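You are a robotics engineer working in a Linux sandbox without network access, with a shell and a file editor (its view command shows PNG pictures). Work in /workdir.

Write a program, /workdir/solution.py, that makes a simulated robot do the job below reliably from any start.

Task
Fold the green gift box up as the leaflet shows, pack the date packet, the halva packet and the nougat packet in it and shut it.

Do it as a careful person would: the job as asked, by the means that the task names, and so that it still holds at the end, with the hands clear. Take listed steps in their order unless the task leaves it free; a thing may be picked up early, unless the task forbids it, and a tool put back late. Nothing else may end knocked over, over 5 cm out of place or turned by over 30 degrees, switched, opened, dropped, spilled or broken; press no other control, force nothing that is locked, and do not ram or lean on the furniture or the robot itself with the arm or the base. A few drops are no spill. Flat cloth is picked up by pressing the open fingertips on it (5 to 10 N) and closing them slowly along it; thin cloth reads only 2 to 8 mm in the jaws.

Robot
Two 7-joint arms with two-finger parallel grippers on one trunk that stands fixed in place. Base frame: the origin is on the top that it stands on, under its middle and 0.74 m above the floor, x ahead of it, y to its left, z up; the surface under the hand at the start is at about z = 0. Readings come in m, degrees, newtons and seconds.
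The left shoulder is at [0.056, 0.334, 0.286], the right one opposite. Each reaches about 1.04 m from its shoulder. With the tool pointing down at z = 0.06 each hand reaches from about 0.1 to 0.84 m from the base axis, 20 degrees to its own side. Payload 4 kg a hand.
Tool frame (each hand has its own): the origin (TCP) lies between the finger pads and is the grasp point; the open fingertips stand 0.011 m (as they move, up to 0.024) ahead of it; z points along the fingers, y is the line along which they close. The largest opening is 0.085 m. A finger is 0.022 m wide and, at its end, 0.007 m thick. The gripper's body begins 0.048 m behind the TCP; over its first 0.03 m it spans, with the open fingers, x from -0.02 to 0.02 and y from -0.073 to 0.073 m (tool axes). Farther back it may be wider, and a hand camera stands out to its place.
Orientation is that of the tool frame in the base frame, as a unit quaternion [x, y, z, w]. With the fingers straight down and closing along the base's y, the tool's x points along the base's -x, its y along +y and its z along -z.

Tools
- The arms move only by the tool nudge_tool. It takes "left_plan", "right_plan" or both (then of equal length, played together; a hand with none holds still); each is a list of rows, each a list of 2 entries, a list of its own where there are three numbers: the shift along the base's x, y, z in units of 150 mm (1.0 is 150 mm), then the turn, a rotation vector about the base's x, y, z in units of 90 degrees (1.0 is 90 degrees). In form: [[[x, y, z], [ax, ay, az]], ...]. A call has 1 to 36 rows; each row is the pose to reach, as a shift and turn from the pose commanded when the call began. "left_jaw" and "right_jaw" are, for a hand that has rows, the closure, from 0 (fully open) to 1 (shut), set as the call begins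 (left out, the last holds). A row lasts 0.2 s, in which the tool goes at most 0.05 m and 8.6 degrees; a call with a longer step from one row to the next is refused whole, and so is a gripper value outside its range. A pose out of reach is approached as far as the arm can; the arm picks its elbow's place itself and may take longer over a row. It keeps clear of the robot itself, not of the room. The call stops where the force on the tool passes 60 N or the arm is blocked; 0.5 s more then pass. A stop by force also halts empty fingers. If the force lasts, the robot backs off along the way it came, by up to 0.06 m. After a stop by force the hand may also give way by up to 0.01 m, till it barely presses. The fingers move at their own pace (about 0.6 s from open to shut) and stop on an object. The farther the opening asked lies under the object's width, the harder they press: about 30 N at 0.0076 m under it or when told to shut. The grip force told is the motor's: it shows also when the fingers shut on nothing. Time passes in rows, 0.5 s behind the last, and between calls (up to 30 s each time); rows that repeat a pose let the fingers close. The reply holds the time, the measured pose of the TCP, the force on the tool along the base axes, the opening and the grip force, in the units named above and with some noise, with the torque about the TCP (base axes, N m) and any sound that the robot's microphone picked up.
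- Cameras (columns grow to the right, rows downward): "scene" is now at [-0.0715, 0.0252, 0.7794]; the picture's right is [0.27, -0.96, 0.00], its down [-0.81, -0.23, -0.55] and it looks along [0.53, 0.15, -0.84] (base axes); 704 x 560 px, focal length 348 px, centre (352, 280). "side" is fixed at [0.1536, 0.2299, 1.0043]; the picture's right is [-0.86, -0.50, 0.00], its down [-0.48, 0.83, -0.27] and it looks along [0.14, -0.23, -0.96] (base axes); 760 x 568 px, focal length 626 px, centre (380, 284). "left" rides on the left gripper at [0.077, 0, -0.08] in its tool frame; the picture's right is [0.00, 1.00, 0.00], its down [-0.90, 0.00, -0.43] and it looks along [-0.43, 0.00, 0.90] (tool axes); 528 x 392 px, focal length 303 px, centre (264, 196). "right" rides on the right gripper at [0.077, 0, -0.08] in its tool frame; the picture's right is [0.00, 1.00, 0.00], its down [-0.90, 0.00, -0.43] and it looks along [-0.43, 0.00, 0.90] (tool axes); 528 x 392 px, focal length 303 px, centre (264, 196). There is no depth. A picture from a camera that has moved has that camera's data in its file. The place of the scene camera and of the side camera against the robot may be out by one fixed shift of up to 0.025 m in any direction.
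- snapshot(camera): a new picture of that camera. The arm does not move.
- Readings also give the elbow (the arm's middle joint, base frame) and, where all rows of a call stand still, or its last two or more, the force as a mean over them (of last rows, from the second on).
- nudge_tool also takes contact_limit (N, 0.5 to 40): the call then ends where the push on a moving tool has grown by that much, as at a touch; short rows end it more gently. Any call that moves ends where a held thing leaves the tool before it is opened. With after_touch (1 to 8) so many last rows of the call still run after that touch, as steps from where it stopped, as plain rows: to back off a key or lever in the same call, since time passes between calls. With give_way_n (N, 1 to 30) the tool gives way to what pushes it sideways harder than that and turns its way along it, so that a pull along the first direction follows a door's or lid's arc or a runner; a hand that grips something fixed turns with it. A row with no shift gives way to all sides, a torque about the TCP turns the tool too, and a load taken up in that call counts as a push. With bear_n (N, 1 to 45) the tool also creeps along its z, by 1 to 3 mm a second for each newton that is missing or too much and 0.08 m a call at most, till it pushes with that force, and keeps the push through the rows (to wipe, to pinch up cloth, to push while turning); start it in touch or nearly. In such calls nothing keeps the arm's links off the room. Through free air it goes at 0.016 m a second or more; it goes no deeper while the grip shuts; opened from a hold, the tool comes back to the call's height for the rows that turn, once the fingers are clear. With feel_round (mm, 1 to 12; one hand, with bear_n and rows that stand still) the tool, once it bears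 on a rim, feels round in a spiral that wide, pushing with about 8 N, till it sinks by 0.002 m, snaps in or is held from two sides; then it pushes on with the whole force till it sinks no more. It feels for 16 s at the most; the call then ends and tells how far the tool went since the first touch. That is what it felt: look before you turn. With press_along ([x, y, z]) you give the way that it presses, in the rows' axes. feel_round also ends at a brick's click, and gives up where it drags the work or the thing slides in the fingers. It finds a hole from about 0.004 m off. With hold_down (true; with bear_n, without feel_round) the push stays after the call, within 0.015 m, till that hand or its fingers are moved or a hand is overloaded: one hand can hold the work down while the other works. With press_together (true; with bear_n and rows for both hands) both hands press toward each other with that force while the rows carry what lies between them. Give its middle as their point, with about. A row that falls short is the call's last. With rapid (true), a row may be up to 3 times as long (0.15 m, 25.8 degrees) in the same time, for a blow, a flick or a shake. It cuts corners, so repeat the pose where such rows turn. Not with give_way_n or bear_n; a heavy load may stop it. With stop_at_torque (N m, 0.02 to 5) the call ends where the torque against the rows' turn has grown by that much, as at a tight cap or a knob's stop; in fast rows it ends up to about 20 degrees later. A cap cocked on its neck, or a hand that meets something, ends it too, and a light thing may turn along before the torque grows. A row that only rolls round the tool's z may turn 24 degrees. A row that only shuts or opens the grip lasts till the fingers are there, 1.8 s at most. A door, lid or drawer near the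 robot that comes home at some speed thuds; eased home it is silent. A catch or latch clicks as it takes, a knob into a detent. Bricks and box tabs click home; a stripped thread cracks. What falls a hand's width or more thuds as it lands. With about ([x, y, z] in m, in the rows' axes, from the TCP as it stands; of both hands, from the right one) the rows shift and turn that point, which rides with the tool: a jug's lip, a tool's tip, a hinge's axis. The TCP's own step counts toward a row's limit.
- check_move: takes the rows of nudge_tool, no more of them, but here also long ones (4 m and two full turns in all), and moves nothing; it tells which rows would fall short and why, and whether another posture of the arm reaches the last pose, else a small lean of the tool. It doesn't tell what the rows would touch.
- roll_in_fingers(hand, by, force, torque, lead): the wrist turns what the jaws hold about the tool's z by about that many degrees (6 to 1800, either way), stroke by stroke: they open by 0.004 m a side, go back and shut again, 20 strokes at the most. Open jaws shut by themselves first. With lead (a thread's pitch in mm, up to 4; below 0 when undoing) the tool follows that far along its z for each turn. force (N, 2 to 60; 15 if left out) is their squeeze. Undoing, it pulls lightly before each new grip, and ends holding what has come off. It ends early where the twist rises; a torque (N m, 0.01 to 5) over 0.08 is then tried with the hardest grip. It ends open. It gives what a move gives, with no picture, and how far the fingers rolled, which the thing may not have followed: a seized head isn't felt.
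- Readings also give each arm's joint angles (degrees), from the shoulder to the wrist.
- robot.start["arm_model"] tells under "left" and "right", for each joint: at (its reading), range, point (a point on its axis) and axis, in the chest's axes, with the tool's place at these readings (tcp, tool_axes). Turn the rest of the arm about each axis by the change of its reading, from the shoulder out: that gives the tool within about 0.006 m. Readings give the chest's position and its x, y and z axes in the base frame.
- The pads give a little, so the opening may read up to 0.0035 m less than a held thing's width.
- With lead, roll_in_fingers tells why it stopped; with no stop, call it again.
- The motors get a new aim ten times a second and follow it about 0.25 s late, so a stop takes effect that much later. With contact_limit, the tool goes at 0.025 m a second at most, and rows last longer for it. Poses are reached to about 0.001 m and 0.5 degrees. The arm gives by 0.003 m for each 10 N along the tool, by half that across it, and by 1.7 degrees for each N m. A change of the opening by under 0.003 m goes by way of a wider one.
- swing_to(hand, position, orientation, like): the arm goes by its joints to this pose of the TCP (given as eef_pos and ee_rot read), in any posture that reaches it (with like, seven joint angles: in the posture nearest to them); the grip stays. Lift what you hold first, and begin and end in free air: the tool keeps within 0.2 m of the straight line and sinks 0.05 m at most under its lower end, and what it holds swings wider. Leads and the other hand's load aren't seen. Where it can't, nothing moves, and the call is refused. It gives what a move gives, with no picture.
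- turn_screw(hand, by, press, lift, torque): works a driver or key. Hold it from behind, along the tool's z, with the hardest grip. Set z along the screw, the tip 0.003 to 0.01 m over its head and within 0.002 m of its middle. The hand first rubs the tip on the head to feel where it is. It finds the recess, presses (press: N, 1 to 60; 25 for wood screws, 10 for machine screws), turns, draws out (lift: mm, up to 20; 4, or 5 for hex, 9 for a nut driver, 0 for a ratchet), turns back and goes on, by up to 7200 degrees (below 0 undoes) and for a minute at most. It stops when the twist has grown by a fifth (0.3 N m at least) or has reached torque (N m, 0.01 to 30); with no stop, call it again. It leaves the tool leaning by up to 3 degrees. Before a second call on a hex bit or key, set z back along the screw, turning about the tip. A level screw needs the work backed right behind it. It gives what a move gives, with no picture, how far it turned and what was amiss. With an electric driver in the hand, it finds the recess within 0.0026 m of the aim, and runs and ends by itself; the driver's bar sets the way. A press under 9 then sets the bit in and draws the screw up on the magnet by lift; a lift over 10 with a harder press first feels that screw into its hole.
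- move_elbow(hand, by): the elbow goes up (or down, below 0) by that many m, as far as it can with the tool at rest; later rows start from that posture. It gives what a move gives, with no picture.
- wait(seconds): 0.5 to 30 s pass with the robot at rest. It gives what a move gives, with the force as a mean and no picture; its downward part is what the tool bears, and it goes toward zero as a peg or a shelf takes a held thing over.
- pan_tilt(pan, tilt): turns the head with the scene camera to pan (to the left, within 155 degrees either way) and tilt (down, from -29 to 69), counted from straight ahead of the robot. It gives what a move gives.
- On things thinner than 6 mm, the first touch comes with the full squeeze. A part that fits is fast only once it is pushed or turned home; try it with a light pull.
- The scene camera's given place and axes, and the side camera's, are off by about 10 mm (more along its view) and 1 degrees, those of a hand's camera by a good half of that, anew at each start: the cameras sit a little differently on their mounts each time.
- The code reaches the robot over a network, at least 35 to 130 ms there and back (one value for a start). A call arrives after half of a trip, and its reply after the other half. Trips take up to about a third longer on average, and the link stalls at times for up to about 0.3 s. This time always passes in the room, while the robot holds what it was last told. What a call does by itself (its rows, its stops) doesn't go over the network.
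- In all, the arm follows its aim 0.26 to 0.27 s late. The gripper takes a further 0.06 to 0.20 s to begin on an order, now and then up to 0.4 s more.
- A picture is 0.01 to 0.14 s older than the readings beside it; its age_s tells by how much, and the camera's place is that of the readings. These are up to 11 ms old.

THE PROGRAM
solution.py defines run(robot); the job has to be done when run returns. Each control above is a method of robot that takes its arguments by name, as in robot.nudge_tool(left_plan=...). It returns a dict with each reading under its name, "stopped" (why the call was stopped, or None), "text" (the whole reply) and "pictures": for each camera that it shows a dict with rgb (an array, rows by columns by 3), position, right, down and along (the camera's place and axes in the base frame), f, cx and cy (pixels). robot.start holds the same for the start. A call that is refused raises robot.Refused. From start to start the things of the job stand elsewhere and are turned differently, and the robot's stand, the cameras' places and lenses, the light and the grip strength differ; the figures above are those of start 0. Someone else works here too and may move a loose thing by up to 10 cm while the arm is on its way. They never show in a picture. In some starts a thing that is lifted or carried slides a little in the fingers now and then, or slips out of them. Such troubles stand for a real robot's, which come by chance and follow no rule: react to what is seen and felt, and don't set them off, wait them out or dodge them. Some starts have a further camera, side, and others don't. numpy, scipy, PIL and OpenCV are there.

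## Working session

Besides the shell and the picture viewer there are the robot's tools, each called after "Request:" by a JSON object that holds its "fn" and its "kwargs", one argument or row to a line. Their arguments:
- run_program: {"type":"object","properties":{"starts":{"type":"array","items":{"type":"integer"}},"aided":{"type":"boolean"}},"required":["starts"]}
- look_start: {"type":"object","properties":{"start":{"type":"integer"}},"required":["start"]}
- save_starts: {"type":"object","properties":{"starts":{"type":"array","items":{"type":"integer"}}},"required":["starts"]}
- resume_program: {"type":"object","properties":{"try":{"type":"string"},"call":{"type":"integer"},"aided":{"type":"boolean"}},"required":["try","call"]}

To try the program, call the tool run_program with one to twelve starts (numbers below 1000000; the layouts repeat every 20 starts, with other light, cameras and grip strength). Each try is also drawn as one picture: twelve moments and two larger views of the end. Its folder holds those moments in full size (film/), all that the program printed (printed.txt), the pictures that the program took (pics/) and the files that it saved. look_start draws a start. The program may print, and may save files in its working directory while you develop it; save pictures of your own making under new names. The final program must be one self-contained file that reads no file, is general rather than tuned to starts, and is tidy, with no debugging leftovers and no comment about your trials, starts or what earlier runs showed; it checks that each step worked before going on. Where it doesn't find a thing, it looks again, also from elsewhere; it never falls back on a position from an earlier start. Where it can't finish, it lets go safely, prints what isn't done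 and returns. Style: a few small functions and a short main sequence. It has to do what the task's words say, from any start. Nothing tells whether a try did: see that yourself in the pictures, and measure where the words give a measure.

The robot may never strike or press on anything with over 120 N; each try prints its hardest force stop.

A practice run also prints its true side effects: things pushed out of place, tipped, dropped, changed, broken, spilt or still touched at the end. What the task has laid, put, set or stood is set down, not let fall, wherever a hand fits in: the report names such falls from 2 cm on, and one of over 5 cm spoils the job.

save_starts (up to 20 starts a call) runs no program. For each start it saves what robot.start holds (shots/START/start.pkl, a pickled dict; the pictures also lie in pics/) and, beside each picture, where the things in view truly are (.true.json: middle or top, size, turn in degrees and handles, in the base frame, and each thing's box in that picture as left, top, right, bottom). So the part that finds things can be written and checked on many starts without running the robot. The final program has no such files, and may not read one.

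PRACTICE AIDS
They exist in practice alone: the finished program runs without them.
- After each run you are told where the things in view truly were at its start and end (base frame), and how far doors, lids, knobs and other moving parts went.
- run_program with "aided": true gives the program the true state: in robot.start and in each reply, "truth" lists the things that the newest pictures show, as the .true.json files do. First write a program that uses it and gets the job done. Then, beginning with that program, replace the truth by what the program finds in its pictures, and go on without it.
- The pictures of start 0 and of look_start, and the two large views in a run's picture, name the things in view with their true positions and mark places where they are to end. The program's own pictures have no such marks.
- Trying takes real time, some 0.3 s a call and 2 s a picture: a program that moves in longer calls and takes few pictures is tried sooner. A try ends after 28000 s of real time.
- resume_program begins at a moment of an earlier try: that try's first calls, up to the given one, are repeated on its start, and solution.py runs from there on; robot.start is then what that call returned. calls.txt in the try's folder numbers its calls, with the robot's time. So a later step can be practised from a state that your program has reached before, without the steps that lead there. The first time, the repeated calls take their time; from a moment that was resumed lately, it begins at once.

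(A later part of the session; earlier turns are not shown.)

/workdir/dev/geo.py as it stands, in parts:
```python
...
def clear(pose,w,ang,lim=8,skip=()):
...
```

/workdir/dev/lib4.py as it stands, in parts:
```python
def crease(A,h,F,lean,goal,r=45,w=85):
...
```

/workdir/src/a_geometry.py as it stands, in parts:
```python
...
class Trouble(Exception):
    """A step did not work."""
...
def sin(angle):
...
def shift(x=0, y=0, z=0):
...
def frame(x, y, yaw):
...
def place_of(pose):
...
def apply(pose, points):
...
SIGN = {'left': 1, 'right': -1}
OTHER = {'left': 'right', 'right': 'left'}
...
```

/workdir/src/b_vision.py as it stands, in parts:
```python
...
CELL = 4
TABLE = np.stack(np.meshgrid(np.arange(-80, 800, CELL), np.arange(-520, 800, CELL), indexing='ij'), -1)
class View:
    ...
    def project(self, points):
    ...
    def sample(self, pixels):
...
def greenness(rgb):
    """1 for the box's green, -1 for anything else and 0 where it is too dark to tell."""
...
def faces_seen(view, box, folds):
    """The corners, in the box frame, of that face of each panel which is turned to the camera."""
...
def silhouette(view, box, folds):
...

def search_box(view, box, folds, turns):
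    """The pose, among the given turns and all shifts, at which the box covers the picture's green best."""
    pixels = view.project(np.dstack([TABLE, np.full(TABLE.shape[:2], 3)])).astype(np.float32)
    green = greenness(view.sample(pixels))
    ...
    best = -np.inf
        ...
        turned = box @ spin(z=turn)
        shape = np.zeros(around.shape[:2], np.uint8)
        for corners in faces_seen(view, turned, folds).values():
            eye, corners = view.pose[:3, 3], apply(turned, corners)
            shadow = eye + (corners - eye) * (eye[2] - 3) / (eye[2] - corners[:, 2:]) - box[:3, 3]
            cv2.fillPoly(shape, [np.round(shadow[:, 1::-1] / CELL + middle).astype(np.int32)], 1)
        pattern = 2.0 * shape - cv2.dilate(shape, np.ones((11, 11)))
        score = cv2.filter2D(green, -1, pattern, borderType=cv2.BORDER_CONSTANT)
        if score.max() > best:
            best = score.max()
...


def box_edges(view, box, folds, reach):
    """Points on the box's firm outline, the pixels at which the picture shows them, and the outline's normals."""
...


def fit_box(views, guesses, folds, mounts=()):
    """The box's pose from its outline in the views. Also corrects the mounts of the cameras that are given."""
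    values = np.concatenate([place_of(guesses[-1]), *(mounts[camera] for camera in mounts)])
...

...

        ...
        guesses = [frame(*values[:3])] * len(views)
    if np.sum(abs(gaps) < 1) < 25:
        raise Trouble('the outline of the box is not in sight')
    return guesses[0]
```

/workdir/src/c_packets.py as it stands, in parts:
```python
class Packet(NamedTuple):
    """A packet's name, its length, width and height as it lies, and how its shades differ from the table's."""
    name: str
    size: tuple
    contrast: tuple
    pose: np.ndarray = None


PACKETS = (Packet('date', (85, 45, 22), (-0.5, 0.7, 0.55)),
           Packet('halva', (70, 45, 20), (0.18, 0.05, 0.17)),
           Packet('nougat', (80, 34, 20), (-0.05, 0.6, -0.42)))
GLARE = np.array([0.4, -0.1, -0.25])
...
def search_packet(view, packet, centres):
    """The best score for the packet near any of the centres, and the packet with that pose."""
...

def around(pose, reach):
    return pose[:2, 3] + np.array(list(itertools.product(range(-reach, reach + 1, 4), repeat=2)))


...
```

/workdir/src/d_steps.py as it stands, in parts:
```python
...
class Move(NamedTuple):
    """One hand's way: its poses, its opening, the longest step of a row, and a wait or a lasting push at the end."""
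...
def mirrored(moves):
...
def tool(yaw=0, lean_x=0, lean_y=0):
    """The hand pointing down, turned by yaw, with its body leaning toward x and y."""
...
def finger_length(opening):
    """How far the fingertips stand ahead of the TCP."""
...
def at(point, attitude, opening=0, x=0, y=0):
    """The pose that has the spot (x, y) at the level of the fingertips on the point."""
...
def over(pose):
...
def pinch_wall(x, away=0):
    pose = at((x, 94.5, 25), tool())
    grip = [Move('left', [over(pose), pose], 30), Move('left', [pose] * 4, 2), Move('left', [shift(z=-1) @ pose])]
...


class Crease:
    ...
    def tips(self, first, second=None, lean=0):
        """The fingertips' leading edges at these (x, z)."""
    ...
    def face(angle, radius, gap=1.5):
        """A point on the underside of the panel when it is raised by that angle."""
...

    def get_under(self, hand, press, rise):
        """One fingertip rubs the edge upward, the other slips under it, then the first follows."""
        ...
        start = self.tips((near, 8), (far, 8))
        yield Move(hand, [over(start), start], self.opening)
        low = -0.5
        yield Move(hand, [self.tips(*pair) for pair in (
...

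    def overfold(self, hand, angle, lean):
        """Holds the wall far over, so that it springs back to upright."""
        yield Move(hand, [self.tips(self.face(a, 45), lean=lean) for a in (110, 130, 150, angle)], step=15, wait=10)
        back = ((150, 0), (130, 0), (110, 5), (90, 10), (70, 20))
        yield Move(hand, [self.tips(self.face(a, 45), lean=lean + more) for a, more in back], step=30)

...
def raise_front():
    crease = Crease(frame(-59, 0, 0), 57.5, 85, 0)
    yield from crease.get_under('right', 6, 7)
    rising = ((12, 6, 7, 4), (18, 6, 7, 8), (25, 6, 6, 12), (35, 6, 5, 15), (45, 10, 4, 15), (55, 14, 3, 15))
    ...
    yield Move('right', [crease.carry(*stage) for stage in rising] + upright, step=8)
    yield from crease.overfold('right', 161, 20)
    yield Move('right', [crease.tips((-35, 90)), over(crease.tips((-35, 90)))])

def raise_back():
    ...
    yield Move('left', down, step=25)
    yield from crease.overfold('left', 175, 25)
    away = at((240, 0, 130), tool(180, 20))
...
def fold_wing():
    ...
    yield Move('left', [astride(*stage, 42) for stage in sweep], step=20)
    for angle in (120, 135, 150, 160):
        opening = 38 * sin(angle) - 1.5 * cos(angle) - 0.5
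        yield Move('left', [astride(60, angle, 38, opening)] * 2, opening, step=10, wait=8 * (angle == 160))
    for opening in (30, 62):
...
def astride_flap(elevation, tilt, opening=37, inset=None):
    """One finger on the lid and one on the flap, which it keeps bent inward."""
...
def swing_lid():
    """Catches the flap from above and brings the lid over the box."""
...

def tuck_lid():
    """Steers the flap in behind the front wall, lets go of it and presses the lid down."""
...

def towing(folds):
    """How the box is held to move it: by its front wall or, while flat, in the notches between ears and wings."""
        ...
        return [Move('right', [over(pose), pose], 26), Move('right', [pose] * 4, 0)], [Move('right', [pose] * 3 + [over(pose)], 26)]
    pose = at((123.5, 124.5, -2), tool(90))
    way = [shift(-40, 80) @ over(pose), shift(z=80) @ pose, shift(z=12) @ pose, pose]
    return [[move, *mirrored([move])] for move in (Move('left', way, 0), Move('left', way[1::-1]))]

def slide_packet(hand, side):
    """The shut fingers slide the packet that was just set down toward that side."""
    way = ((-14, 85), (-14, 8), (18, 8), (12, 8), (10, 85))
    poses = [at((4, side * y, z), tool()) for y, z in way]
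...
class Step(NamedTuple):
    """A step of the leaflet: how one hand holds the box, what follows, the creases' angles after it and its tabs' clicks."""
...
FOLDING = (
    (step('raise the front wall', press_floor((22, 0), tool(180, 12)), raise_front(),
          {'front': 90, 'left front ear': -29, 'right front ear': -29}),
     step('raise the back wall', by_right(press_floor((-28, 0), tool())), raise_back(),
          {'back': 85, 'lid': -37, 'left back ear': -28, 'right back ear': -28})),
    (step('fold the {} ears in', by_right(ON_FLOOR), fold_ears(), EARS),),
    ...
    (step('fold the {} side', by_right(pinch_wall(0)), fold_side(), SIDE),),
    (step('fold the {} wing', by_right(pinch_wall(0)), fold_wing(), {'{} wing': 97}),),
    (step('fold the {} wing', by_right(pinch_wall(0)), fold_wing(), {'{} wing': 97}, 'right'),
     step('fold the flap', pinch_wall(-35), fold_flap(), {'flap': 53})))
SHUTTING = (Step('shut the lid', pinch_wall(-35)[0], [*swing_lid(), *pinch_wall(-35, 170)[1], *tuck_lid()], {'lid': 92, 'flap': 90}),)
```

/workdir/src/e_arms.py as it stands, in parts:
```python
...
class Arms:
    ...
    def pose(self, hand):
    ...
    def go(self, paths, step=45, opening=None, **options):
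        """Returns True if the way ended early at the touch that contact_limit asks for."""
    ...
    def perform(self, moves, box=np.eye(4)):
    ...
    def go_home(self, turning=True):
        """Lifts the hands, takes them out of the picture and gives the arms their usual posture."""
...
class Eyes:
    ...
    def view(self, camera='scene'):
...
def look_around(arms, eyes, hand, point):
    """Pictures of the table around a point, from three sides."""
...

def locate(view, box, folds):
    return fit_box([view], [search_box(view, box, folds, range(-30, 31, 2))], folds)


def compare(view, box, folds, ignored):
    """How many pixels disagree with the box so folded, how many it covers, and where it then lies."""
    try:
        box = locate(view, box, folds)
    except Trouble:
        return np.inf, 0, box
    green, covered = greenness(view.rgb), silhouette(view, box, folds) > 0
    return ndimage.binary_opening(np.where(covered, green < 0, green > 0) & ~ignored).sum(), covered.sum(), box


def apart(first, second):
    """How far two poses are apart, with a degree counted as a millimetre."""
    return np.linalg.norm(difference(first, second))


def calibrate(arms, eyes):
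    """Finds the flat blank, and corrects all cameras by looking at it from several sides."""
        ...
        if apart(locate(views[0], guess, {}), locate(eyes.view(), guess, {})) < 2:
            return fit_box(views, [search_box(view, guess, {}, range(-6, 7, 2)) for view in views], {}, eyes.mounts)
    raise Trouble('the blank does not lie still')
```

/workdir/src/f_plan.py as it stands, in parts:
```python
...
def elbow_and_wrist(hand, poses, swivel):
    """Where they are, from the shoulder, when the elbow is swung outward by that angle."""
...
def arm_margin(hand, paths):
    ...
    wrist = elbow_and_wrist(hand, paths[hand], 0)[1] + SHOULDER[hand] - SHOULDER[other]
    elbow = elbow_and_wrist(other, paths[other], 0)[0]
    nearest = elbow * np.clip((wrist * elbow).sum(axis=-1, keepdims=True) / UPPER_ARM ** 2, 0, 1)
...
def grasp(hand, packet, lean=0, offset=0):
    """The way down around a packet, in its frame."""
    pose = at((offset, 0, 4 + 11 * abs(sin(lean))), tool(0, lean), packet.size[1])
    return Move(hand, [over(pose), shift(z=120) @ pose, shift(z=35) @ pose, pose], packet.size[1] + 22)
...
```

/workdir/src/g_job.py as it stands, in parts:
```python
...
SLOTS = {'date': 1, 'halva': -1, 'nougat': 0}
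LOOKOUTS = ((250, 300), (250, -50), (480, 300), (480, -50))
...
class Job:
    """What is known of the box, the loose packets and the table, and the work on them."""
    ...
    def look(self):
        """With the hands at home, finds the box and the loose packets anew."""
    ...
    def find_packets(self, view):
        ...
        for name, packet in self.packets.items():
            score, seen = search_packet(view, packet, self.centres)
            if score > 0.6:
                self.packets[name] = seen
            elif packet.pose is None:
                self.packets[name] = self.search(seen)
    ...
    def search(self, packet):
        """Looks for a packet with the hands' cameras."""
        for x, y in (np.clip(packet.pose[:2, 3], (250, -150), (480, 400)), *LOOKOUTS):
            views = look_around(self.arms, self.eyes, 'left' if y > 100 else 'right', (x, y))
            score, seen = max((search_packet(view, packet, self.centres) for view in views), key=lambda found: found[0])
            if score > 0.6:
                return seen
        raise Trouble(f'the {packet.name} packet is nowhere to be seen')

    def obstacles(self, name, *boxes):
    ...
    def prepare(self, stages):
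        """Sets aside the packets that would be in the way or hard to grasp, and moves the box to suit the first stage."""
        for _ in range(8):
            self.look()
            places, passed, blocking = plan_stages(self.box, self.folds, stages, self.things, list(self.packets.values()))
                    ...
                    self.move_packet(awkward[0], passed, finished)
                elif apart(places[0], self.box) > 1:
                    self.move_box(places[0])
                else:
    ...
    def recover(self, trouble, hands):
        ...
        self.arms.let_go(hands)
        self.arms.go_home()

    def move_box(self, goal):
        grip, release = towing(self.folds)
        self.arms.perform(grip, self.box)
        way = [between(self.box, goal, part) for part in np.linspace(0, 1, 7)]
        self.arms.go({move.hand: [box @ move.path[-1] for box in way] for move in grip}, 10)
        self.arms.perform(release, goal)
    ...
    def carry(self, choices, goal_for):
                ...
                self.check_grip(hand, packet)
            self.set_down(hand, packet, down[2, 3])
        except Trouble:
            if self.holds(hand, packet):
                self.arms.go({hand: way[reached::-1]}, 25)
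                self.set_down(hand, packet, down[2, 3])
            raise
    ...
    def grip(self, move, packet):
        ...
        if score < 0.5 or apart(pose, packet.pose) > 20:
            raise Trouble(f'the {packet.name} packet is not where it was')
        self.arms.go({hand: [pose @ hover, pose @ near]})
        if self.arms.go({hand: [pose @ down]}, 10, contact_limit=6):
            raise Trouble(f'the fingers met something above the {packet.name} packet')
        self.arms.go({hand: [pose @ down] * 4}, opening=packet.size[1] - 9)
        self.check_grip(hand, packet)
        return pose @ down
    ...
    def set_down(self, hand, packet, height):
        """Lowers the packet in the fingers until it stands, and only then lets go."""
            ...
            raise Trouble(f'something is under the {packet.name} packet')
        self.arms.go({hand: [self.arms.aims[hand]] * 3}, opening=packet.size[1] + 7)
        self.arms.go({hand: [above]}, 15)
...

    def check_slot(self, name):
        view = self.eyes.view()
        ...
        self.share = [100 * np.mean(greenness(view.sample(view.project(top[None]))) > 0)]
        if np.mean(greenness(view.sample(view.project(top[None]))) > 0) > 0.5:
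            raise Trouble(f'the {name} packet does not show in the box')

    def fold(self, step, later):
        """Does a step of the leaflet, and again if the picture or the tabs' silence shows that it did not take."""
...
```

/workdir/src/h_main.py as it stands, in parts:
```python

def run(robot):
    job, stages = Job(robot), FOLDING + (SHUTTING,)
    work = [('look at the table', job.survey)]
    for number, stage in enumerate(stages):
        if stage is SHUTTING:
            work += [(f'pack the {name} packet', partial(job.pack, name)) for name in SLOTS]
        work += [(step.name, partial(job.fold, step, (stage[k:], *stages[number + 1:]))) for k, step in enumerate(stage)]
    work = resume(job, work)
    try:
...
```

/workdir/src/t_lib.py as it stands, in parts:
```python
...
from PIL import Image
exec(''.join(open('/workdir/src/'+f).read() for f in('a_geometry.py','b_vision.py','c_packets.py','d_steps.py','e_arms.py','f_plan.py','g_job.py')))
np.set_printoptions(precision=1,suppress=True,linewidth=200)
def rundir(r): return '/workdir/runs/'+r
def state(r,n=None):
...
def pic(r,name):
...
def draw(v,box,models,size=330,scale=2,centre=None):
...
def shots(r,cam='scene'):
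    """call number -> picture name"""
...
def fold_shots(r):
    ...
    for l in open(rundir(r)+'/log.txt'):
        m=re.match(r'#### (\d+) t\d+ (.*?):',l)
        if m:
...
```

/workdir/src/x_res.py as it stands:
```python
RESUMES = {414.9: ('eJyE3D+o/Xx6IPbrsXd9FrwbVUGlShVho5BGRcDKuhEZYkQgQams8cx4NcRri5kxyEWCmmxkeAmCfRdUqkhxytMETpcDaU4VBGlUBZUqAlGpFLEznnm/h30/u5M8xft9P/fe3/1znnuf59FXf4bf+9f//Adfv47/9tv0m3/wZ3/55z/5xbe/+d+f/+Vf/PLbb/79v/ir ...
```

```bash
cd /workdir/src; python3 lv.py 044_start17 512 534 | cut -c1-200; cat > t_7.py <<'E'
exec(open('/workdir/src/t_lib.py').read())
r='044_start17'; sh=shots(r); S=state(r,505)
for n in [k for k in sh if 500<k<545]:
    v=pic(r,sh[n]); box=locate(v,S['box'],S['shape'])
    top = apply(box, [(x, y, 23) for x in range(-10, 31, 2) for y in range(-10, 11, 2)])
    print(n,place_of(box),np.mean(greenness(v.sample(v.project(top[None])))>0), v.sample(v.project(top[None])).mean(axis=(0,1)))
    if 520<n<530: cv2.imwrite('/tmp/a.png',draw(v,box,[S['shape']],300,4))
E
python3 t_7.py
```

```text
512 nudge 1418.8 L(350 520 250) o4 R(211 -41 117) o34 stops so far: 1, the hardest at 60 N
513 nudge 1420.3 R(266 41 119) o34 stops so far: 1, the hardest at 60 N
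514 nudge 1421.9 R(322 120 119) o34 stops so far: 1, the hardest at 60 N
515 nudge 1422.7 stops so far: 1, the hardest at 60 N
516 nudge 1427.2 R(320 119 31) o34 stops so far: 1, the hardest at 60 N stopped in row 10 (right hand): the force on the tool changed by as much as was asked the commanded pose now lies on the row's l
517 nudge 1428.8 j41 L(350 520 250) o4 R(320 119 31) o41 stops so far: 1, the hardest at 60 N
518 nudge 1430.6 R(317 120 118) o41 stops so far: 1, the hardest at 60 N
519 nudge 1435.1 R(328 -252 249) o41 stops so far: 1, the hardest at 60 N
520 swing 1436.0 stops so far: 1, the hardest at 60 N
521 swing 1437.3 R(330 -250 250) o41 stops so far: 1, the hardest at 60 N
522 snaps None 
523 nudge 1439.8 j19 L(351 520 250) o19 R(330 -250 250) o41 stops so far: 1, the hardest at 60 N
524 nudge 1441.4 j56 L(351 520 250) o19 R(330 -250 250) o56 stops so far: 1, the hardest at 60 N
525 nudge 1442.4 stops so far: 1, the hardest at 60 N
526 swing 1443.3 stops so far: 1, the hardest at 60 N
527 swing 1444.6 stops so far: 1, the hardest at 60 N
#### recovered
528 snaps None 
529 check None every row is in reach
530 nudge 1452.2 j56 L(317 126 149) o56 R(330 -250 250) o56 stops so far: 1, the hardest at 60 N
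531 snaps None 
532 nudge 1453.6 L(314 119 61) o56 stops so far: 1, the hardest at 60 N
533 nudge 1455.5 L(315 119 39) o56 stops so far: 1, the hardest at 60 N stopped in row 4 (left hand): the force on the tool changed by as much as was asked the commanded pose now lies on the row's lin
534 nudge 1459.1 j70 L(318 120 246) o71 R(330 -250 250) o56 stops so far: 1, the hardest at 60 N
502 [314.7 120.  -11.6] 1.0 [47.2 76.9 60.4]
503 [314.6 120.1 -11.6] 1.0 [47.1 77.  60.4]
504 [314.8 119.9 -11.6] 1.0 [47.1 76.9 60.3]
522 [403.1 112.6   6.8] 1.0 [55.9 86.4 65.7]
528 [314.5 119.9 -11.6] 0.0 [145.2 100.7 111.3]
539 [314.8 120.5 -11.6] 0.0 [145.8 101.2 111.5]
```

```bash
cd /workdir/src; cp -r /workdir/src /workdir/src_bak_0120; python3 - <<'E'
import re
def sub(f,a,b,n=1):
    s=open(f).read(); assert s.count(a)>=1,(f,a); assert n!=1 or s.count(a)==1,(f,a,s.count(a)); open(f,'w').write(s.replace(a,b))
# vision: the floor is neutral in the search
sub('b_vision.py','''        shape = np.zeros(around.shape[:2], np.uint8)
        for corners in faces_seen(view, turned, folds).values():
            eye, corners = view.pose[:3, 3], apply(turned, corners)
            shadow = eye + (corners - eye) * (eye[2] - 3) / (eye[2] - corners[:, 2:]) - box[:3, 3]
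            cv2.fillPoly(shape, [np.round(shadow[:, 1::-1] / CELL + middle).astype(np.int32)], 1)
        pattern = 2.0 * shape - cv2.dilate(shape, np.ones((11, 11)))
''','''        shape, floor = np.zeros((2, *around.shape[:2]), np.uint8)
        for name, corners in faces_seen(view, turned, folds).items():
            eye, corners = view.pose[:3, 3], apply(turned, corners)
            shadow = eye + (corners - eye) * (eye[2] - 3) / (eye[2] - corners[:, 2:]) - box[:3, 3]
            for mask in (shape, floor) if name == 'floor' else (shape,):
                cv2.fillPoly(mask, [np.round(shadow[:, 1::-1] / CELL + middle).astype(np.int32)], 1)
        pattern = 2.0 * shape - floor - cv2.dilate(shape, np.ones((11, 11)))
''')
sub('b_vision.py','''at which the box covers the picture's green best."""''','''at which the box covers the picture's green best. Its floor may be hidden."""''')
# packets
sub('c_packets.py','''    """A packet's name, its length, width and height as it lies, and how its shades differ from the table's."""
    name: str
    size: tuple
    contrast: tuple
''','''    """A packet's name, its size as it lies, how its shades differ from the table's, and how high the fingertips stay on it."""
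    name: str
    size: tuple
    contrast: tuple
    grip_height: float
''')
sub('c_packets.py','(-0.5, 0.7, 0.55))','(-0.5, 0.7, 0.55), 4)')
sub('c_packets.py','(0.18, 0.05, 0.17))','(0.18, 0.05, 0.17), 4)')
sub('c_packets.py','(-0.05, 0.6, -0.42))','(-0.05, 0.6, -0.42), 9)')
sub('f_plan.py','4 + 11 * abs(sin(lean))','max(packet.grip_height, 4 + 11 * abs(sin(lean)))')
sub('f_plan.py','elbow_and_wrist(other, paths[other], 0)[0]','elbow_and_wrist(other, paths[other], -10)[0]')
# steps
sub('d_steps.py','pose = at((x, 94.5, 25), tool())','pose = at((x, 94.5, 32), tool())')
sub('d_steps.py','''    def get_under(self, hand, press, rise):''','''    def get_under(self, hand, press, rise, aside=0):''')
sub('d_steps.py','''        yield Move(hand, [over(start), start], self.opening)
        low''','''        yield Move(hand, [shift(y=aside) @ over(start), shift(z=70) @ start, start], self.opening)
        low''')
sub('d_steps.py','''    def overfold(self, hand, angle, lean):''','''    def overfold(self, hand, angle, lean, last_lean):''')
sub('d_steps.py','''        back = ((150, 0), (130, 0), (110, 5), (90, 10), (70, 20))
        yield Move(hand, [self.tips(self.face(a, 45), lean=lean + more) for a, more in back], step=30)''','''        back = zip((150, 130, 110, 90, 70), np.interp((0, 0, 1, 2, 4), (0, 4), (lean, last_lean)))
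        yield Move(hand, [self.tips(self.face(a, 45), lean=b) for a, b in back], step=30)''')
sub('d_steps.py',"crease.get_under('right', 6, 7)","crease.get_under('right', 6, 7, -130)")
sub('d_steps.py',"crease.overfold('right', 161, 20)","crease.overfold('right', 161, 20, 22)")
sub('d_steps.py',"[crease.tips((-35, 90)), over(crease.tips((-35, 90)))]","[crease.tips((-35, 80)), shift(y=-130) @ over(crease.tips((-35, 80)))]")
sub('d_steps.py',"crease.overfold('left', 175, 25)","crease.overfold('left', 175, 25, 45)")
sub('d_steps.py',"for angle in (120, 135, 150, 160):","for angle in (120, 135, 152):")
sub('d_steps.py',"wait=8 * (angle == 160)","wait=8 * (angle == 152)")
sub('d_steps.py',"wing': 97}","wing': 92}",2)
sub('d_steps.py',"(-14, 8), (18, 8), (12, 8), (10, 85))","(-14, 8), (16.5, 8), (11, 8), (9, 85))")
sub('d_steps.py','''    pose = at((123.5, 124.5, -2), tool(90))
    way = [shift(-40, 80) @ over(pose), shift(z=80) @ pose, shift(z=12) @ pose, pose]
    return [[move, *mirrored([move])] for move in (Move('left', way, 0), Move('left', way[1::-1]))]''','''    pose = at((123.5, 124.5, -2), tool(90))
    way = [shift(-40, 80) @ over(pose), shift(z=80) @ pose, shift(z=12) @ pose, pose, shift(-2.2, -6) @ pose]
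    return [[move, *mirrored([move])] for move in (Move('left', way, 0), Move('left', way[3::-1]))]''')
# job
sub('g_job.py','''            score, seen = search_packet(view, packet, self.centres)
            if score > 0.6:
                self.packets[name] = seen
            elif packet.pose is None:''','''            near = self.centres if packet.pose is None else around(packet.pose, 112, 8)
            score, seen = search_packet(view, packet, near)
            if score > 0.6:
                self.packets[name] = seen
            elif packet.pose is None:''')
sub('c_packets.py','''def around(pose, reach):
    return pose[:2, 3] + np.array(list(itertools.product(range(-reach, reach + 1, 4), repeat=2)))''','''def around(pose, reach, spacing=4):
    return pose[:2, 3] + np.array(list(itertools.product(range(-reach, reach + 1, spacing), repeat=2)))''')
sub('g_job.py','''        for x, y in (np.clip(packet.pose[:2, 3], (250, -150), (480, 400)), *LOOKOUTS):
            views = look_around(self.arms, self.eyes, 'left' if y > 100 else 'right', (x, y))
            score, seen = max((search_packet(view, packet, self.centres) for view in views), key=lambda found: found[0])
            if score > 0.6:
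                return seen
        raise Trouble(f'the {packet.name} packet is nowhere to be seen')
''','''        finds = []
        for x, y in (np.clip(packet.pose[:2, 3], (250, -150), (480, 400)), *LOOKOUTS):
            views = look_around(self.arms, self.eyes, 'left' if y > 100 else 'right', (x, y))
            finds += [search_packet(view, packet, self.centres) for view in views]
            score, seen = max(finds, key=lambda find: find[0])
            if score > 0.72:
                break
        if score < 0.55:
            raise Trouble(f'the {packet.name} packet is nowhere to be seen')
        return seen
''')
sub('g_job.py','''        for _ in range(8):
            self.look()''','''        tows = 0
        for _ in range(12):
            self.look()''')
sub('g_job.py','''                elif apart(places[0], self.box) > 1:
''','''                elif apart(places[0], self.box) > 1 and tows < 3:
                    tows += 1
''')
sub('g_job.py','''                self.set_down(hand, packet, down[2, 3])
            raise
''','''                self.set_down(hand, packet, down[2, 3])
            else:
                self.packets[packet.name] = packet._replace(pose=frame(*place_of(way[reached])))
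            raise
''')
sub('g_job.py','''            raise Trouble(f'the {packet.name} packet is not where it was')
''','''            self.arms.go_home()
            self.packets[packet.name] = self.search(packet)
            raise Trouble(f'the {packet.name} packet is not where it was')
''')
sub('g_job.py','''        if self.arms.go({hand: [pose @ down]}, 10, contact_limit=6):
''','''        self.arms.go({hand: [pose @ down]}, 10, contact_limit=6)
        if self.arms.pose(hand)[2, 3] > down[2, 3] + 5:
''')
sub('g_job.py','''        self.arms.go({hand: [pose @ down] * 4}, opening=packet.size[1] - 9)
''','''        self.arms.go({hand: [self.arms.aims[hand]] * 4}, opening=packet.size[1] - 9)
''')
sub('g_job.py','opening=packet.size[1] + 7','opening=packet.size[1] + 5')
sub('g_job.py','''                self.arms.go_home()
                self.check_slot(name)
                del self.packets[name]
                return
            except Trouble as trouble:
                self.recover(trouble, SIGN)
''','''                self.arms.go_home()
            except Trouble as trouble:
                self.recover(trouble, SIGN)
            if self.in_slot(name):
                del self.packets[name]
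                return
''')
sub('g_job.py','def check_slot(self, name):','def in_slot(self, name):')
sub('g_job.py','''        if np.mean(greenness(view.sample(view.project(top[None]))) > 0) > 0.5:
            raise Trouble(f'the {name} packet does not show in the box')
''','''        return np.mean(greenness(view.sample(view.project(top[None]))) > 0) < 0.3
''')
E
cat > t_7.py <<'E'
exec(open('/workdir/src/t_lib.py').read())
for r in ('044_start17','044_start1','044_start10','044_start18'):
  sh=shots(r); 
  ms=[int(l.split()[1]) for l in open(rundir(r)+'/log.txt') if re.match(r'#### \d+ t\d+ (flap|pack)',l)]
  for n in [k for k in sh if ms[0]<k<ms[-1]+22]:
    S=state(r,n); v=pic(r,sh[n])
    try: box=locate(v,S['box'],S['shape']); print(r,n,place_of(box),place_of(S['box']))
    except Trouble as t: print(r,n,t)
E
python3 t_7.py
```

```text
044_start17 455 [314.6 119.9 -11.4] [314.6 119.8 -11.4]
044_start17 478 [314.7 120.2 -11.5] [314.6 119.8 -11.4]
044_start17 479 [314.7 120.2 -11.7] [314.7 120.2 -11.5]
044_start17 480 [314.9 120.3 -11.6] [314.7 120.2 -11.5]
044_start17 502 [314.7 120.1 -11.6] [314.7 120.2 -11.5]
044_start17 503 [314.6 120.1 -11.6] [314.7 120.  -11.6]
044_start17 504 [314.7 120.  -11.6] [314.7 120.  -11.6]
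044_start17 522 [314.6 120.  -11.6] [314.7 120.  -11.6]
044_start1 265 [342.9 106.2 -10.2] [342.9 106.3 -10.4]
044_start1 273 [346.7 100.7 -17.5] [342.9 106.3 -10.4]
044_start1 274 [346.9 100.7 -17.5] [342.9 106.3 -10.4]
044_start1 298 [347.  101.1 -17.8] [342.9 106.3 -10.4]
044_start1 299 [347.  101.2 -17.8] [347.  101.2 -17.9]
044_start1 300 [346.9 101.1 -17.7] [347.  101.2 -17.9]
044_start1 323 [346.9 101.1 -17.8] [347.  101.2 -17.9]
044_start1 324 [347.  101.  -17.6] [346.9 101.1 -17.8]
044_start1 325 [347.1 101.2 -17.9] [346.9 101.1 -17.8]
044_start1 343 [346.8 101.1 -17.7] [346.9 101.1 -17.8]
044_start1 344 [347.  101.  -17.7] [346.8 101.1 -17.7]
044_start1 345 [347.  101.  -17.8] [346.8 101.1 -17.7]
044_start1 350 [346.7 100.9 -17.8] [346.8 101.1 -17.7]
044_start1 365 [358.8  96.6 -15.5] [358.8  96.5 -15.5]
044_start10 288 [298.7 141.8 -19.3] [298.6 141.8 -19.2]
044_start10 312 [299.1 142.2 -19.4] [298.6 141.8 -19.2]
044_start10 313 [300.5 141.9 -20.1] [299.1 142.1 -19.4]
044_start10 314 [299.2 142.1 -19.1] [299.1 142.1 -19.4]
044_start10 338 [299.3 141.9 -19.1] [299.1 142.1 -19.4]
044_start10 339 [299.1 142.2 -19.5] [299.1 142.  -19.2]
044_start10 340 [299.1 142.  -19.3] [299.1 142.  -19.2]
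044_start10 358 [298.6 141.8 -19.2] [299.1 142.  -19.2]
044_start10 359 [298.9 141.9 -19.5] [298.7 141.9 -19.3]
044_start10 360 [298.7 141.8 -19.2] [298.7 141.9 -19.3]
044_start10 365 [298.4 141.3 -19.3] [298.7 141.9 -19.3]
044_start18 367 [298.8 146.4 -19.3] [298.7 146.4 -19.4]
044_start18 391 [299.  146.7 -19.4] [298.7 146.4 -19.4]
044_start18 392 [298.9 146.7 -19.4] [299.  146.7 -19.4]
044_start18 393 [298.9 146.8 -19.4] [299.  146.7 -19.4]
044_start18 416 [298.9 146.7 -19.3] [299.  146.7 -19.4]
044_start18 417 [298.9 146.6 -19.4] [298.9 146.7 -19.3]
044_start18 418 [299.  146.7 -19.4] [298.9 146.7 -19.3]
044_start18 436 [298.9 146.7 -19.4] [298.9 146.7 -19.3]
044_start18 437 [298.9 146.8 -19.4] [298.9 146.7 -19.4]
044_start18 438 [298.9 146.7 -19.4] [298.9 146.7 -19.4]
044_start18 443 [298.4 146.4 -19.9] [298.9 146.7 -19.4]
044_start18 457 the outline of the box is not in sight
044_start18 458 the outline of the box is not in sight
```

```bash
cd /workdir/src; cat > t_7.py <<'E'
exec(open('/workdir/src/t_lib.py').read())
import inspect
src=open('/workdir/src/b_vision.py').read(); a=src.index('def search_box'); b=src.index('def box_edges')
s=src[a:b].replace('def search_box','def sb').replace("        if score.max() > best:","        ALL.append(score); AREA[0]=shape.sum()\n        if score.max() > best:")
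ALL=[]; AREA=[0]; exec(s)
for r in ('044_start17','044_start1','044_start10','044_start18','044_start3','044_start5','044_start12'):
  sh=shots(r); o=r
  for l in open(rundir(r)+'/log.txt'):
    m=re.match(r'#### (\d+) t\d+ (.*?):',l)
    if not m or m.group(2).startswith('look'): continue
    n=int(m.group(1)); S=state(r,n); v=pic(r,sh[max(k for k in sh if k<=n)]); ALL.clear()
    sb(v,S['box'],S['shape'],range(-30,31,2)); sc=np.max(ALL,axis=0); d=np.linalg.norm(TABLE-S['box'][:2,3],axis=2)
    o+=' %s %.0f/%.0f'%(''.join(w[0] for w in m.group(2).split()[-2:]),sc[d<10].max(),sc[d>40].max())
  print(o)
E
python3 t_7.py
```

```text
044_start17 fw 6893/4631 bw 8076/5619 ei 6869/5166 ei 6922/5001 rs 6078/5047 ls 5417/4601 lw 5105/4613 rw 4474/4327 f 4078/3834 dp 4035/3596 hp 4029/3349
044_start1 fw 6625/4382 bw 7575/5458 ei 7443/5320 ei 7318/5023 rs 6389/5356 ls 5584/4691 lw 5106/4576 rw 4513/4323 f 4321/4142 dp 4326/3848 hp 4292/3633 np 4221/3379 tl 1663/1190
044_start10 fw 6671/4427 bw 7531/5337 ei 7308/5137 ei 7005/4896 rs 6056/5092 ls 5393/4515 lw 5005/4499 rw 4439/4269 f 4137/3624 dp 4121/3364 hp 4099/3215 np 4088/3103 tl 1669/1281
044_start18 fw 6323/4288 bw 7343/5244 ei 6976/5113 ei 6797/4961 rs 5988/5082 ls 5380/4503 lw 4917/4491 rw 4403/4253 f 4152/3574 dp 4100/3466 hp 4115/3217 np 4058/3109
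044_start3 fw 6773/4449 bw 7711/5616 ei 7303/5384 ei 7038/5031
044_start5 fw 6954/4555 bw 7917/5598 ei 7411/5322 ei 7209/5090
044_start12 fw 6038/4131 bw 6689/4981 ei 7050/5073 ei 6770/4901
```

```bash
cd /workdir/src; python3 lv.py 044_start10 359 382 | sed 's/stops so far.*N//' | cut -c1-170; ls ../runs/ | tr '\n' ' '; grep -l "shut the lid:" ../runs/*/printed.txt | while read f; do echo $f $(grep "shut the lid:" $f | cut -c1-110); done
```

```text
359 snaps None 
#### 359 t926 pack the nougat packet: (299 142 -19) e(-1.0 -2.3 0.3)  (0) c4 d(5 61 1) h(6 -59 179) n(8 1 0)
360 snaps None 
361 nudge 935.0 j30 L(295 244 165) o30 R(330 -251 250) o41 
362 nudge 936.4 j30 L(297 242 48) o31 F(0 0 7) R(330 -251 250) o41 
363 nudge 938.1 j2 L(296 241 50) o10 F(-2 -3 10) R(330 -251 250) o41 
364 nudge 938.9 L(296 241 50) o10 F(-3 -1 12) 
365 snaps None 
366 nudge 942.2 j37 L(297 241 50) o10 F(-2 -2 12) R(468 46 177) o37 
367 nudge 945.4 L(295 243 49) o10 F(-5 4 11) R(318 98 174) o38 F(4 -5 8) 
368 nudge 946.4 j26 L(296 244 49) o26 F(-1 5 4) R(313 100 172) o38 F(1 -1 4) 
369 nudge 947.5 L(297 243 97) o26 stopped in row 3 (right hand): the held thing left the tool the commanded pose is now the measured one
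370 nudge 950.1 L(355 403 246) o26 
371 nudge 953.7 R(247 124 94) o38 
372 nudge 955.4 j55 L(355 402 245) o26 R(243 125 87) o56 F(1 -1 3) 
373 nudge 956.6 j70 L(355 402 245) o26 R(240 126 82) o72 F(2 -2 4) 
374 nudge 957.8 R(238 127 72) o75 F(-0 -10 31) 
375 wait 961.3 R(238 127 72) o75 F(-0 -9 31) 
376 nudge 962.7 R(243 124 93) o70 stopped in row 4 (right hand): the held thing left the tool the commanded pose is now the measured one
377 nudge 965.3 R(268 114 244) o70 
378 nudge 970.1 L(352 519 251) o26 R(331 -250 250) o70 
379 swing 976.6 L(350 520 250) o26 
380 swing 977.9 
381 snaps None 
382 snaps None 
002_start0 003_start0 004_start0 005_start0 006_start0 007_start0 008_start0 009_start0 010_start0 011_start0 012_start0 013_start0 014_start0 015_start0 016_start0 017_start0 018_start0 019_start0 020_start0 021_start0 022_start0 023_start0 024_start0 025_start0 026_start0 027_start0 028_start0 029_start0 030_start0 031_start0 032_start0 033_start0 034_start0 035_start12 035_start2 035_start3 035_start6 036_start0 036_start14 036_start7 037_start0 038_start0 039_start0 040_start0 041_start0 042_start0 042_start14 042_start4 042_start9 043_start0 044_start1 044_start10 044_start12 044_start13 044_start14 044_start17 044_start18 044_start3 044_start5 044_start6 044_start7 044_start9 045_start5 046_start5 047_start5 048_start5 049_start5 050_start5 051_start5 052_start5 ../runs/042_start0/printed.txt 357 t905 shut the lid: (408 158 -10) e(-71.9 -36.5 0.1) bw=90 l=5 liw=90 lwt=89 tf=67 (1.0 3474.0) c4
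../runs/042_start4/printed.txt 602 t1434 shut the lid: (435 119 -10) e(-82.6 -35.8 -0.1) bw=88 l=5 tf=72 (1.0 3423.0) c4
../runs/044_start1/printed.txt 365 t887 shut the lid: (359 97 -16) e(-0.6 -0.7 -0.5) fw=84 l=48 liw=90 lwt=90 tf=67 (480 1655 4752 4915) c4
../runs/044_start10/printed.txt 414 t1051 shut the lid: (412 68 -37) e(-1.6 -1.5 -0.1) l=47 liw=90 lwt=90 tf=70 (513 1038 2846 3251) c4
```

```bash
cd /workdir/src; python3 lv.py 044_start18 437 470 | sed 's/stops so far.*N//' | cut -c1-170; cat ../runs/044_start18/printed.txt | tail -5 | cut -c1-200; cat ../runs/043_start0/printed.txt | tail -5 | cut -c1-200; cat > t_7.py <<'E'
exec(open('/workdir/src/t_lib.py').read())
ims=[]
for r,n in (('044_start18',457),('044_start10',381),('044_start1',365)):
  sh=shots(r); S=state(r,n-1); v=pic(r,sh[n]); ims.append(draw(v,S['box'],[],200,3,(0,0,30)))
cv2.imwrite('/tmp/a.png',np.hstack(ims))
E
python3 t_7.py
```

```text
437 snaps None 
#### 437 t1141 pack the nougat packet: (299 147 -19) e(0.9 -2.5 0.4)  (0) c4 d(4 62 1) h(3 -57 -1) n(4 3 -180)
438 snaps None 
439 nudge 1150.8 j30 L(296 247 166) o30 R(330 -250 251) o41 
440 nudge 1152.1 j30 L(296 246 48) o31 F(-0 -0 8) R(330 -250 251) o41 
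441 nudge 1154.1 j2 L(296 245 50) o10 F(-3 -2 13) R(330 -250 251) o41 
442 nudge 1154.9 L(296 245 50) o10 F(-2 -1 16) 
443 snaps None 
444 nudge 1158.2 j37 L(296 245 50) o10 F(-2 -2 15) R(464 51 178) o37 
445 nudge 1161.5 L(296 246 50) o10 F(-2 -1 14) R(315 103 174) o39 F(3 -1 6) 
446 nudge 1162.5 j26 L(296 247 49) o26 F(1 2 6) R(313 104 173) o38 F(-0 -1 3) 
447 nudge 1165.3 L(353 409 246) o26 
448 nudge 1168.9 R(251 127 94) o39 F(-1 2 3) 
449 nudge 1170.6 j55 L(353 409 246) o26 R(246 129 88) o56 F(1 -2 3) 
450 nudge 1171.8 j70 L(353 409 246) o26 R(240 130 80) o71 F(2 1 3) 
451 nudge 1173.6 R(236 132 70) o74 F(-2 -7 30) 
452 wait 1177.1 R(236 132 68) o76 F(-2 -6 25) 
453 nudge 1180.1 R(270 120 244) o70 
454 nudge 1184.9 L(350 519 251) o26 R(330 -249 249) o70 
455 swing 1191.4 
456 swing 1193.1 
457 snaps None 
458 snaps None 
459 nudge 1203.1 j30 L(299 244 165) o30 R(330 -250 250) o70 
460 nudge 1204.6 j30 L(302 242 75) o47 F(0 1 4) R(330 -250 250) o70  (the readings are from after the stop) the commanded pos
461 nudge 1206.2 j85 L(303 243 73) o54 F(1 1 4) R(330 -250 250) o86 
462 nudge 1214.4 j70 L(303 243 245) o70 R(330 -250 250) o86 
463 nudge 1219.2 L(349 519 249) o70 
464 swing 1225.8 
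465 swing 1227.5 
#### recovered
466 snaps None 
467 snaps None 
468 nudge 1237.5 j30 L(301 250 165) o30 R(330 -250 250) o86 
469 nudge 1238.8 j30 L(300 249 80) o31 F(-1 1 5) R(330 -250 250) o86  (the readings are from after the stop) the commanded pos
470 nudge 1240.2 j85 L(301 249 80) o32 F(-0 0 4) R(330 -250 250) o86 
  419 grip nougat right 0.92 (1.7 -1.0 1.0)
437 t1141 pack the nougat packet: (299 147 -19) e(0.9 -2.5 0.4)  (0) c4 d(4 62 1) h(3 -57 -1) n(4 3 -180)
stopped in row 3 (left hand): the force on the tool passed its limit at 64 N (the readings are from after the stop); the commanded pose is now the measured one; trying again
stopped in row 3 (left hand): the force on the tool passed its limit at 60 N (the readings are from after the stop); the commanded pose is now the measured one; trying again
Stopped: the card does not stay folded. Not done: shut the lid.
168 (12 3 32) (-5 -7 30) (34 -0 22) bw=144 l=-63 lbe=-20 rbe=-20
174 (11 1 36) (-4 -6 30) (32 -0 19) bw=148 l=-68 lbe=-29 rbe=-29
True
88 t239 raise the back wall: (293 103 -1) e(-0.6 0.0 -0.1) bw=85 l=-37 lbe=-26 rbe=-26 (898 2136 3000 16607) c0 
The box is folded, packed and shut.
```

View /tmp/a.png

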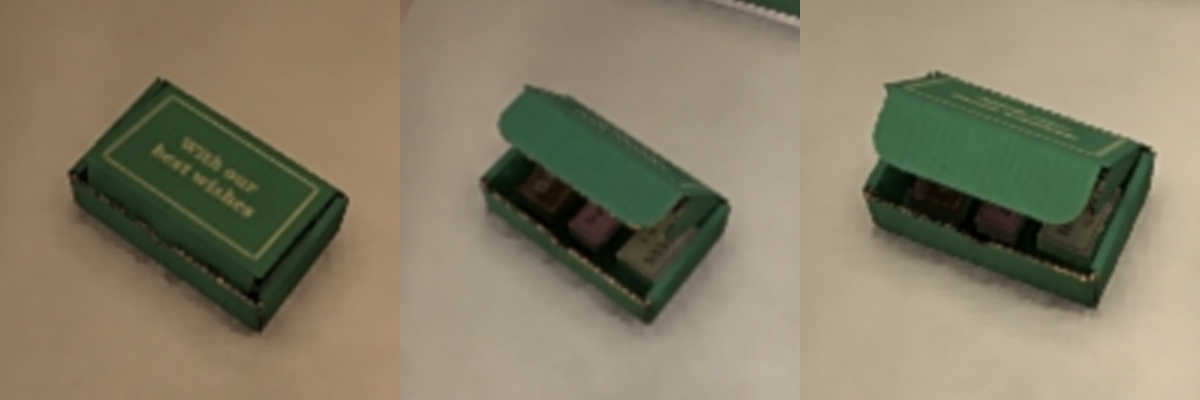

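```bash
cd /workdir/src; cat > /tmp/ed.py <<'E'
def sub(f,a,b,n=1):
    s=open(f).read(); assert s.count(a)>=1,(f,a); assert n!=1 or s.count(a)==1,(f,a,s.count(a)); open(f,'w').write(s.replace(a,b))
def cut(f,a,b,new):
    s=open(f).read(); i=s.index(a); j=s.index(b,i) if b else len(s); open(f,'w').write(s[:i]+new+s[j:])
E
python3 - <<'E'
exec(open('/tmp/ed.py').read())
sub('b_vision.py','''    if np.sum(abs(gaps) < 1) < 25:
        raise Trouble('the outline of the box is not in sight')
    return guesses[0]
''','''    return guesses[0], np.sum(abs(gaps) < 1)
''')
sub('b_vision.py','''"""The box's pose from its outline in the views. Also corrects the mounts of the cameras that are given."""''','''"""The box's pose from its outline in the views, and how many points fit. Also corrects the given cameras' mounts."""''')
cut('e_arms.py','def locate(','def apart(','''def locate(view, box, folds):
    """The box's pose: near where it was or where its green is, whichever fits the outline better."""
    guesses = box, search_box(view, box, folds, range(-30, 31, 2))
    box, count = max((fit_box([view], [guess], folds) for guess in guesses), key=lambda fit: fit[1])
    if count < 25:
        raise Trouble('the outline of the box is not in sight')
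    return box


def compare(view, box, folds, ignored):
    """How many pixels disagree with the box so folded, how many it covers, and where it then lies."""
    try:
        box = locate(view, box, folds)
    except Trouble:
        box = search_box(view, box, folds, range(-30, 31, 2))
    green, covered = greenness(view.rgb), silhouette(view, box, folds) > 0
    return ndimage.binary_opening(np.where(covered, green < 0, green > 0) & ~ignored).sum(), covered.sum(), box


''')
sub('e_arms.py','for view in views], {}, eyes.mounts)','for view in views], {}, eyes.mounts)[0]')
cut('d_steps.py','def tuck_lid(','def towing(','''def tuck_lid(start):
    """Steers the flap in behind the front wall, lets go of it and presses the lid down."""
    sweep = ((112, 17), (120, 21), (128, 25), (140, 31), (152, 36), (158, 38), (162, 38))
    yield Move('right', [astride_flap(*stage) for stage in sweep if stage[0] >= start], step=10)
    for opening, tilt in ((50, 52), (64, 60)):
        yield Move('right', [astride_flap(162, tilt, opening, 34)] * 2, opening, step=10)
    yield from press_lid()


def press_lid():
    way = [astride_flap(elevation, elevation - 102, 64, 34) for elevation in (160, 170, 176, 182)]
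    yield Move('right', way, 64, step=10, wait=3)
    yield Move('right', [way[0], over(way[0])], step=20)


def catch_lid(elevation):
    """Takes lid and flap between the fingers where they have sprung back to."""
    tilt = np.interp(elevation, (112, 162), (17, 38))
    yield Move('right', [over(astride_flap(elevation, tilt, 85, 34))], 85)
    for opening in (85, 70, 55):
        yield Move('right', [astride_flap(elevation, tilt, opening, 34)] * 2, opening, step=10)
    yield Move('right', [astride_flap(elevation, tilt)] * 2, 37, step=10)


''')
cut('d_steps.py','SHUTTING = (',None,'''SHUTTING = (Step('shut the lid', pinch_wall(-35)[0], [*swing_lid(), *pinch_wall(-35, 170)[1], *tuck_lid(0)], {}),)
LID_SHAPES = [{'lid': lid, 'flap': flap} for lid, flap in ((91, 90), (78, 90), (62, 70), (48, 70), (30, 70), (5, 70), (-37, 53))]
''')
cut('g_job.py','    def fold(',None,'''    def attempt(self, step):
        try:
            self.arms.perform(step.hold, self.box)
            if apart(locate(self.eyes.view(), self.box, self.shape), self.box) > 6:
                raise Trouble('the box has moved')
            self.arms.perform(step.work, self.box)
            self.arms.go_home()
        except Trouble as trouble:
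            self.recover(trouble, (step.work[0].hand, OTHER[step.work[0].hand]))

    def shows(self, view, changes, ignored):
        """Whether the picture agrees best with the first of these changes to the folds. Keeps the one that it does."""
        shapes = [{**self.folds, **change} for change in changes]
        fits = [compare(view, self.box, shape, ignored) for shape in shapes]
        best = np.argmin([wrong for wrong, _, _ in fits])
        self.shape, (wrong, area, self.box) = shapes[best], fits[best]
        self.share = [fit[0] for fit in fits] + [area]
        return best == 0 and wrong < 0.17 * area

    def fold(self, step, later):
        """Does a step of the leaflet, and again if the picture or the tabs' silence shows that it did not take."""
        clicks = self.arms.clicks + step.clicks
        changes = [{crease: np.interp(part, (0, 1), (self.folds.get(crease, 0), angle)) for crease, angle in step.folds.items()}
                   for part in (1, 0.5, 0)]
        for tries_left in (2, 1, 0):
            self.prepare(later)
            self.attempt(step)
            if self.shows(self.eyes.view(), changes, self.other_green) and (self.arms.clicks >= clicks or not tries_left):
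                self.folds = self.shape
                return
        raise Trouble('the card does not stay folded')

    def shut(self):
        """Shuts the lid from wherever it stands, until a hand's camera sees from the side that it stays down."""
        step, = SHUTTING
        for _ in range(4):
            elevation = self.shape['lid'] + 87
            if elevation < 100:
                self.prepare([SHUTTING])
                self.attempt(step)
            else:
                work = [*catch_lid(elevation), *tuck_lid(elevation)] if elevation < 160 else list(press_lid())
                self.attempt(step._replace(hold=[], work=work))
            view = look_around(self.arms, self.eyes, 'right', apply(self.box, (70, -130, 0)))[0]
            if self.shows(view, LID_SHAPES, np.False_):
                return
        raise Trouble('the lid does not stay shut')
''')
cut('h_main.py','def run(','    work = resume','''def run(robot):
    job, stages = Job(robot), FOLDING + (SHUTTING,)
    work = [('look at the table', job.survey)]
    for number, stage in enumerate(FOLDING):
        work += [(step.name, partial(job.fold, step, (stage[k:], *stages[number + 1:]))) for k, step in enumerate(stage)]
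    work += [(f'pack the {name} packet', partial(job.pack, name)) for name in SLOTS] + [('shut the lid', job.shut)]
''')
E
grep -n "def press_lid" -A6 d_steps.py; python3 - <<'E'
import os; os.chdir('/workdir/src')
exec(open('t_lib.py').read())
def ab(p,o):
    return [apply(p,(0,s*o/2,finger_length(o)))[[0,2]].round(1) for s in (1,-1)]
o=37
for m in list(catch_lid(135))+list(tuck_lid(135)):
    o=m.opening or o
    for p in m.path: print(o,*ab(p,o),p[:3,0].round(1))
E
```

```text
288:def press_lid():
289-    way = [astride_flap(elevation, elevation - 102, 64, 34) for elevation in (160, 170, 176, 182)]
290-    yield Move('right', way, 64, step=10, wait=3)
291-    yield Move('right', [way[0], over(way[0])], step=20)
292-
293-
294-def catch_lid(elevation):
85 [  8.1 248. ] [-72.5 221.3] [0. 1. 0.]
85 [  8.1 117.3] [-72.5  90.5] [0. 1. 0.]
85 [  8.1 117.3] [-72.5  90.5] [0. 1. 0.]
70 [  8.1 117.3] [-58.3  95.3] [0. 1. 0.]
70 [  8.1 117.3] [-58.3  95.3] [0. 1. 0.]
55 [  8.1 117.3] [-44.1 100. ] [0. 1. 0.]
55 [  8.1 117.3] [-44.1 100. ] [0. 1. 0.]
37 [  6.  119.5] [-29.2 107.8] [0. 1. 0.]
37 [  6.  119.5] [-29.2 107.8] [0. 1. 0.]
37 [  2.3 113. ] [-32.7 101. ] [0. 1. 0.]
37 [-5.9 98.2] [-39.2  82. ] [0. 1. 0.]
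37 [-9.  90.4] [-41.1  71.9] [0. 1. 0.]
37 [-11.   85.3] [-41.7  64.6] [0. 1. 0.]
50 [-12.1  85.6] [-59.1  68.5] [0. 1. 0.]
50 [-12.1  85.6] [-59.1  68.5] [0. 1. 0.]
64 [-12.1  85.6] [-74.7  72.3] [0. 1. 0.]
64 [-12.1  85.6] [-74.7  72.3] [0. 1. 0.]
64 [-11.1  88.2] [-73.7  74.9] [0. 1. 0.]
64 [-15.   74.8] [-77.6  61.4] [0. 1. 0.]
64 [-16.2  66.4] [-78.8  53.1] [0. 1. 0.]
64 [-16.5  58. ] [-79.1  44.7] [0. 1. 0.]
64 [-11.1  88.2] [-73.7  74.9] [0. 1. 0.]
64 [-11.1 234.1] [-73.7 220.8] [0. 1. 0.]
```

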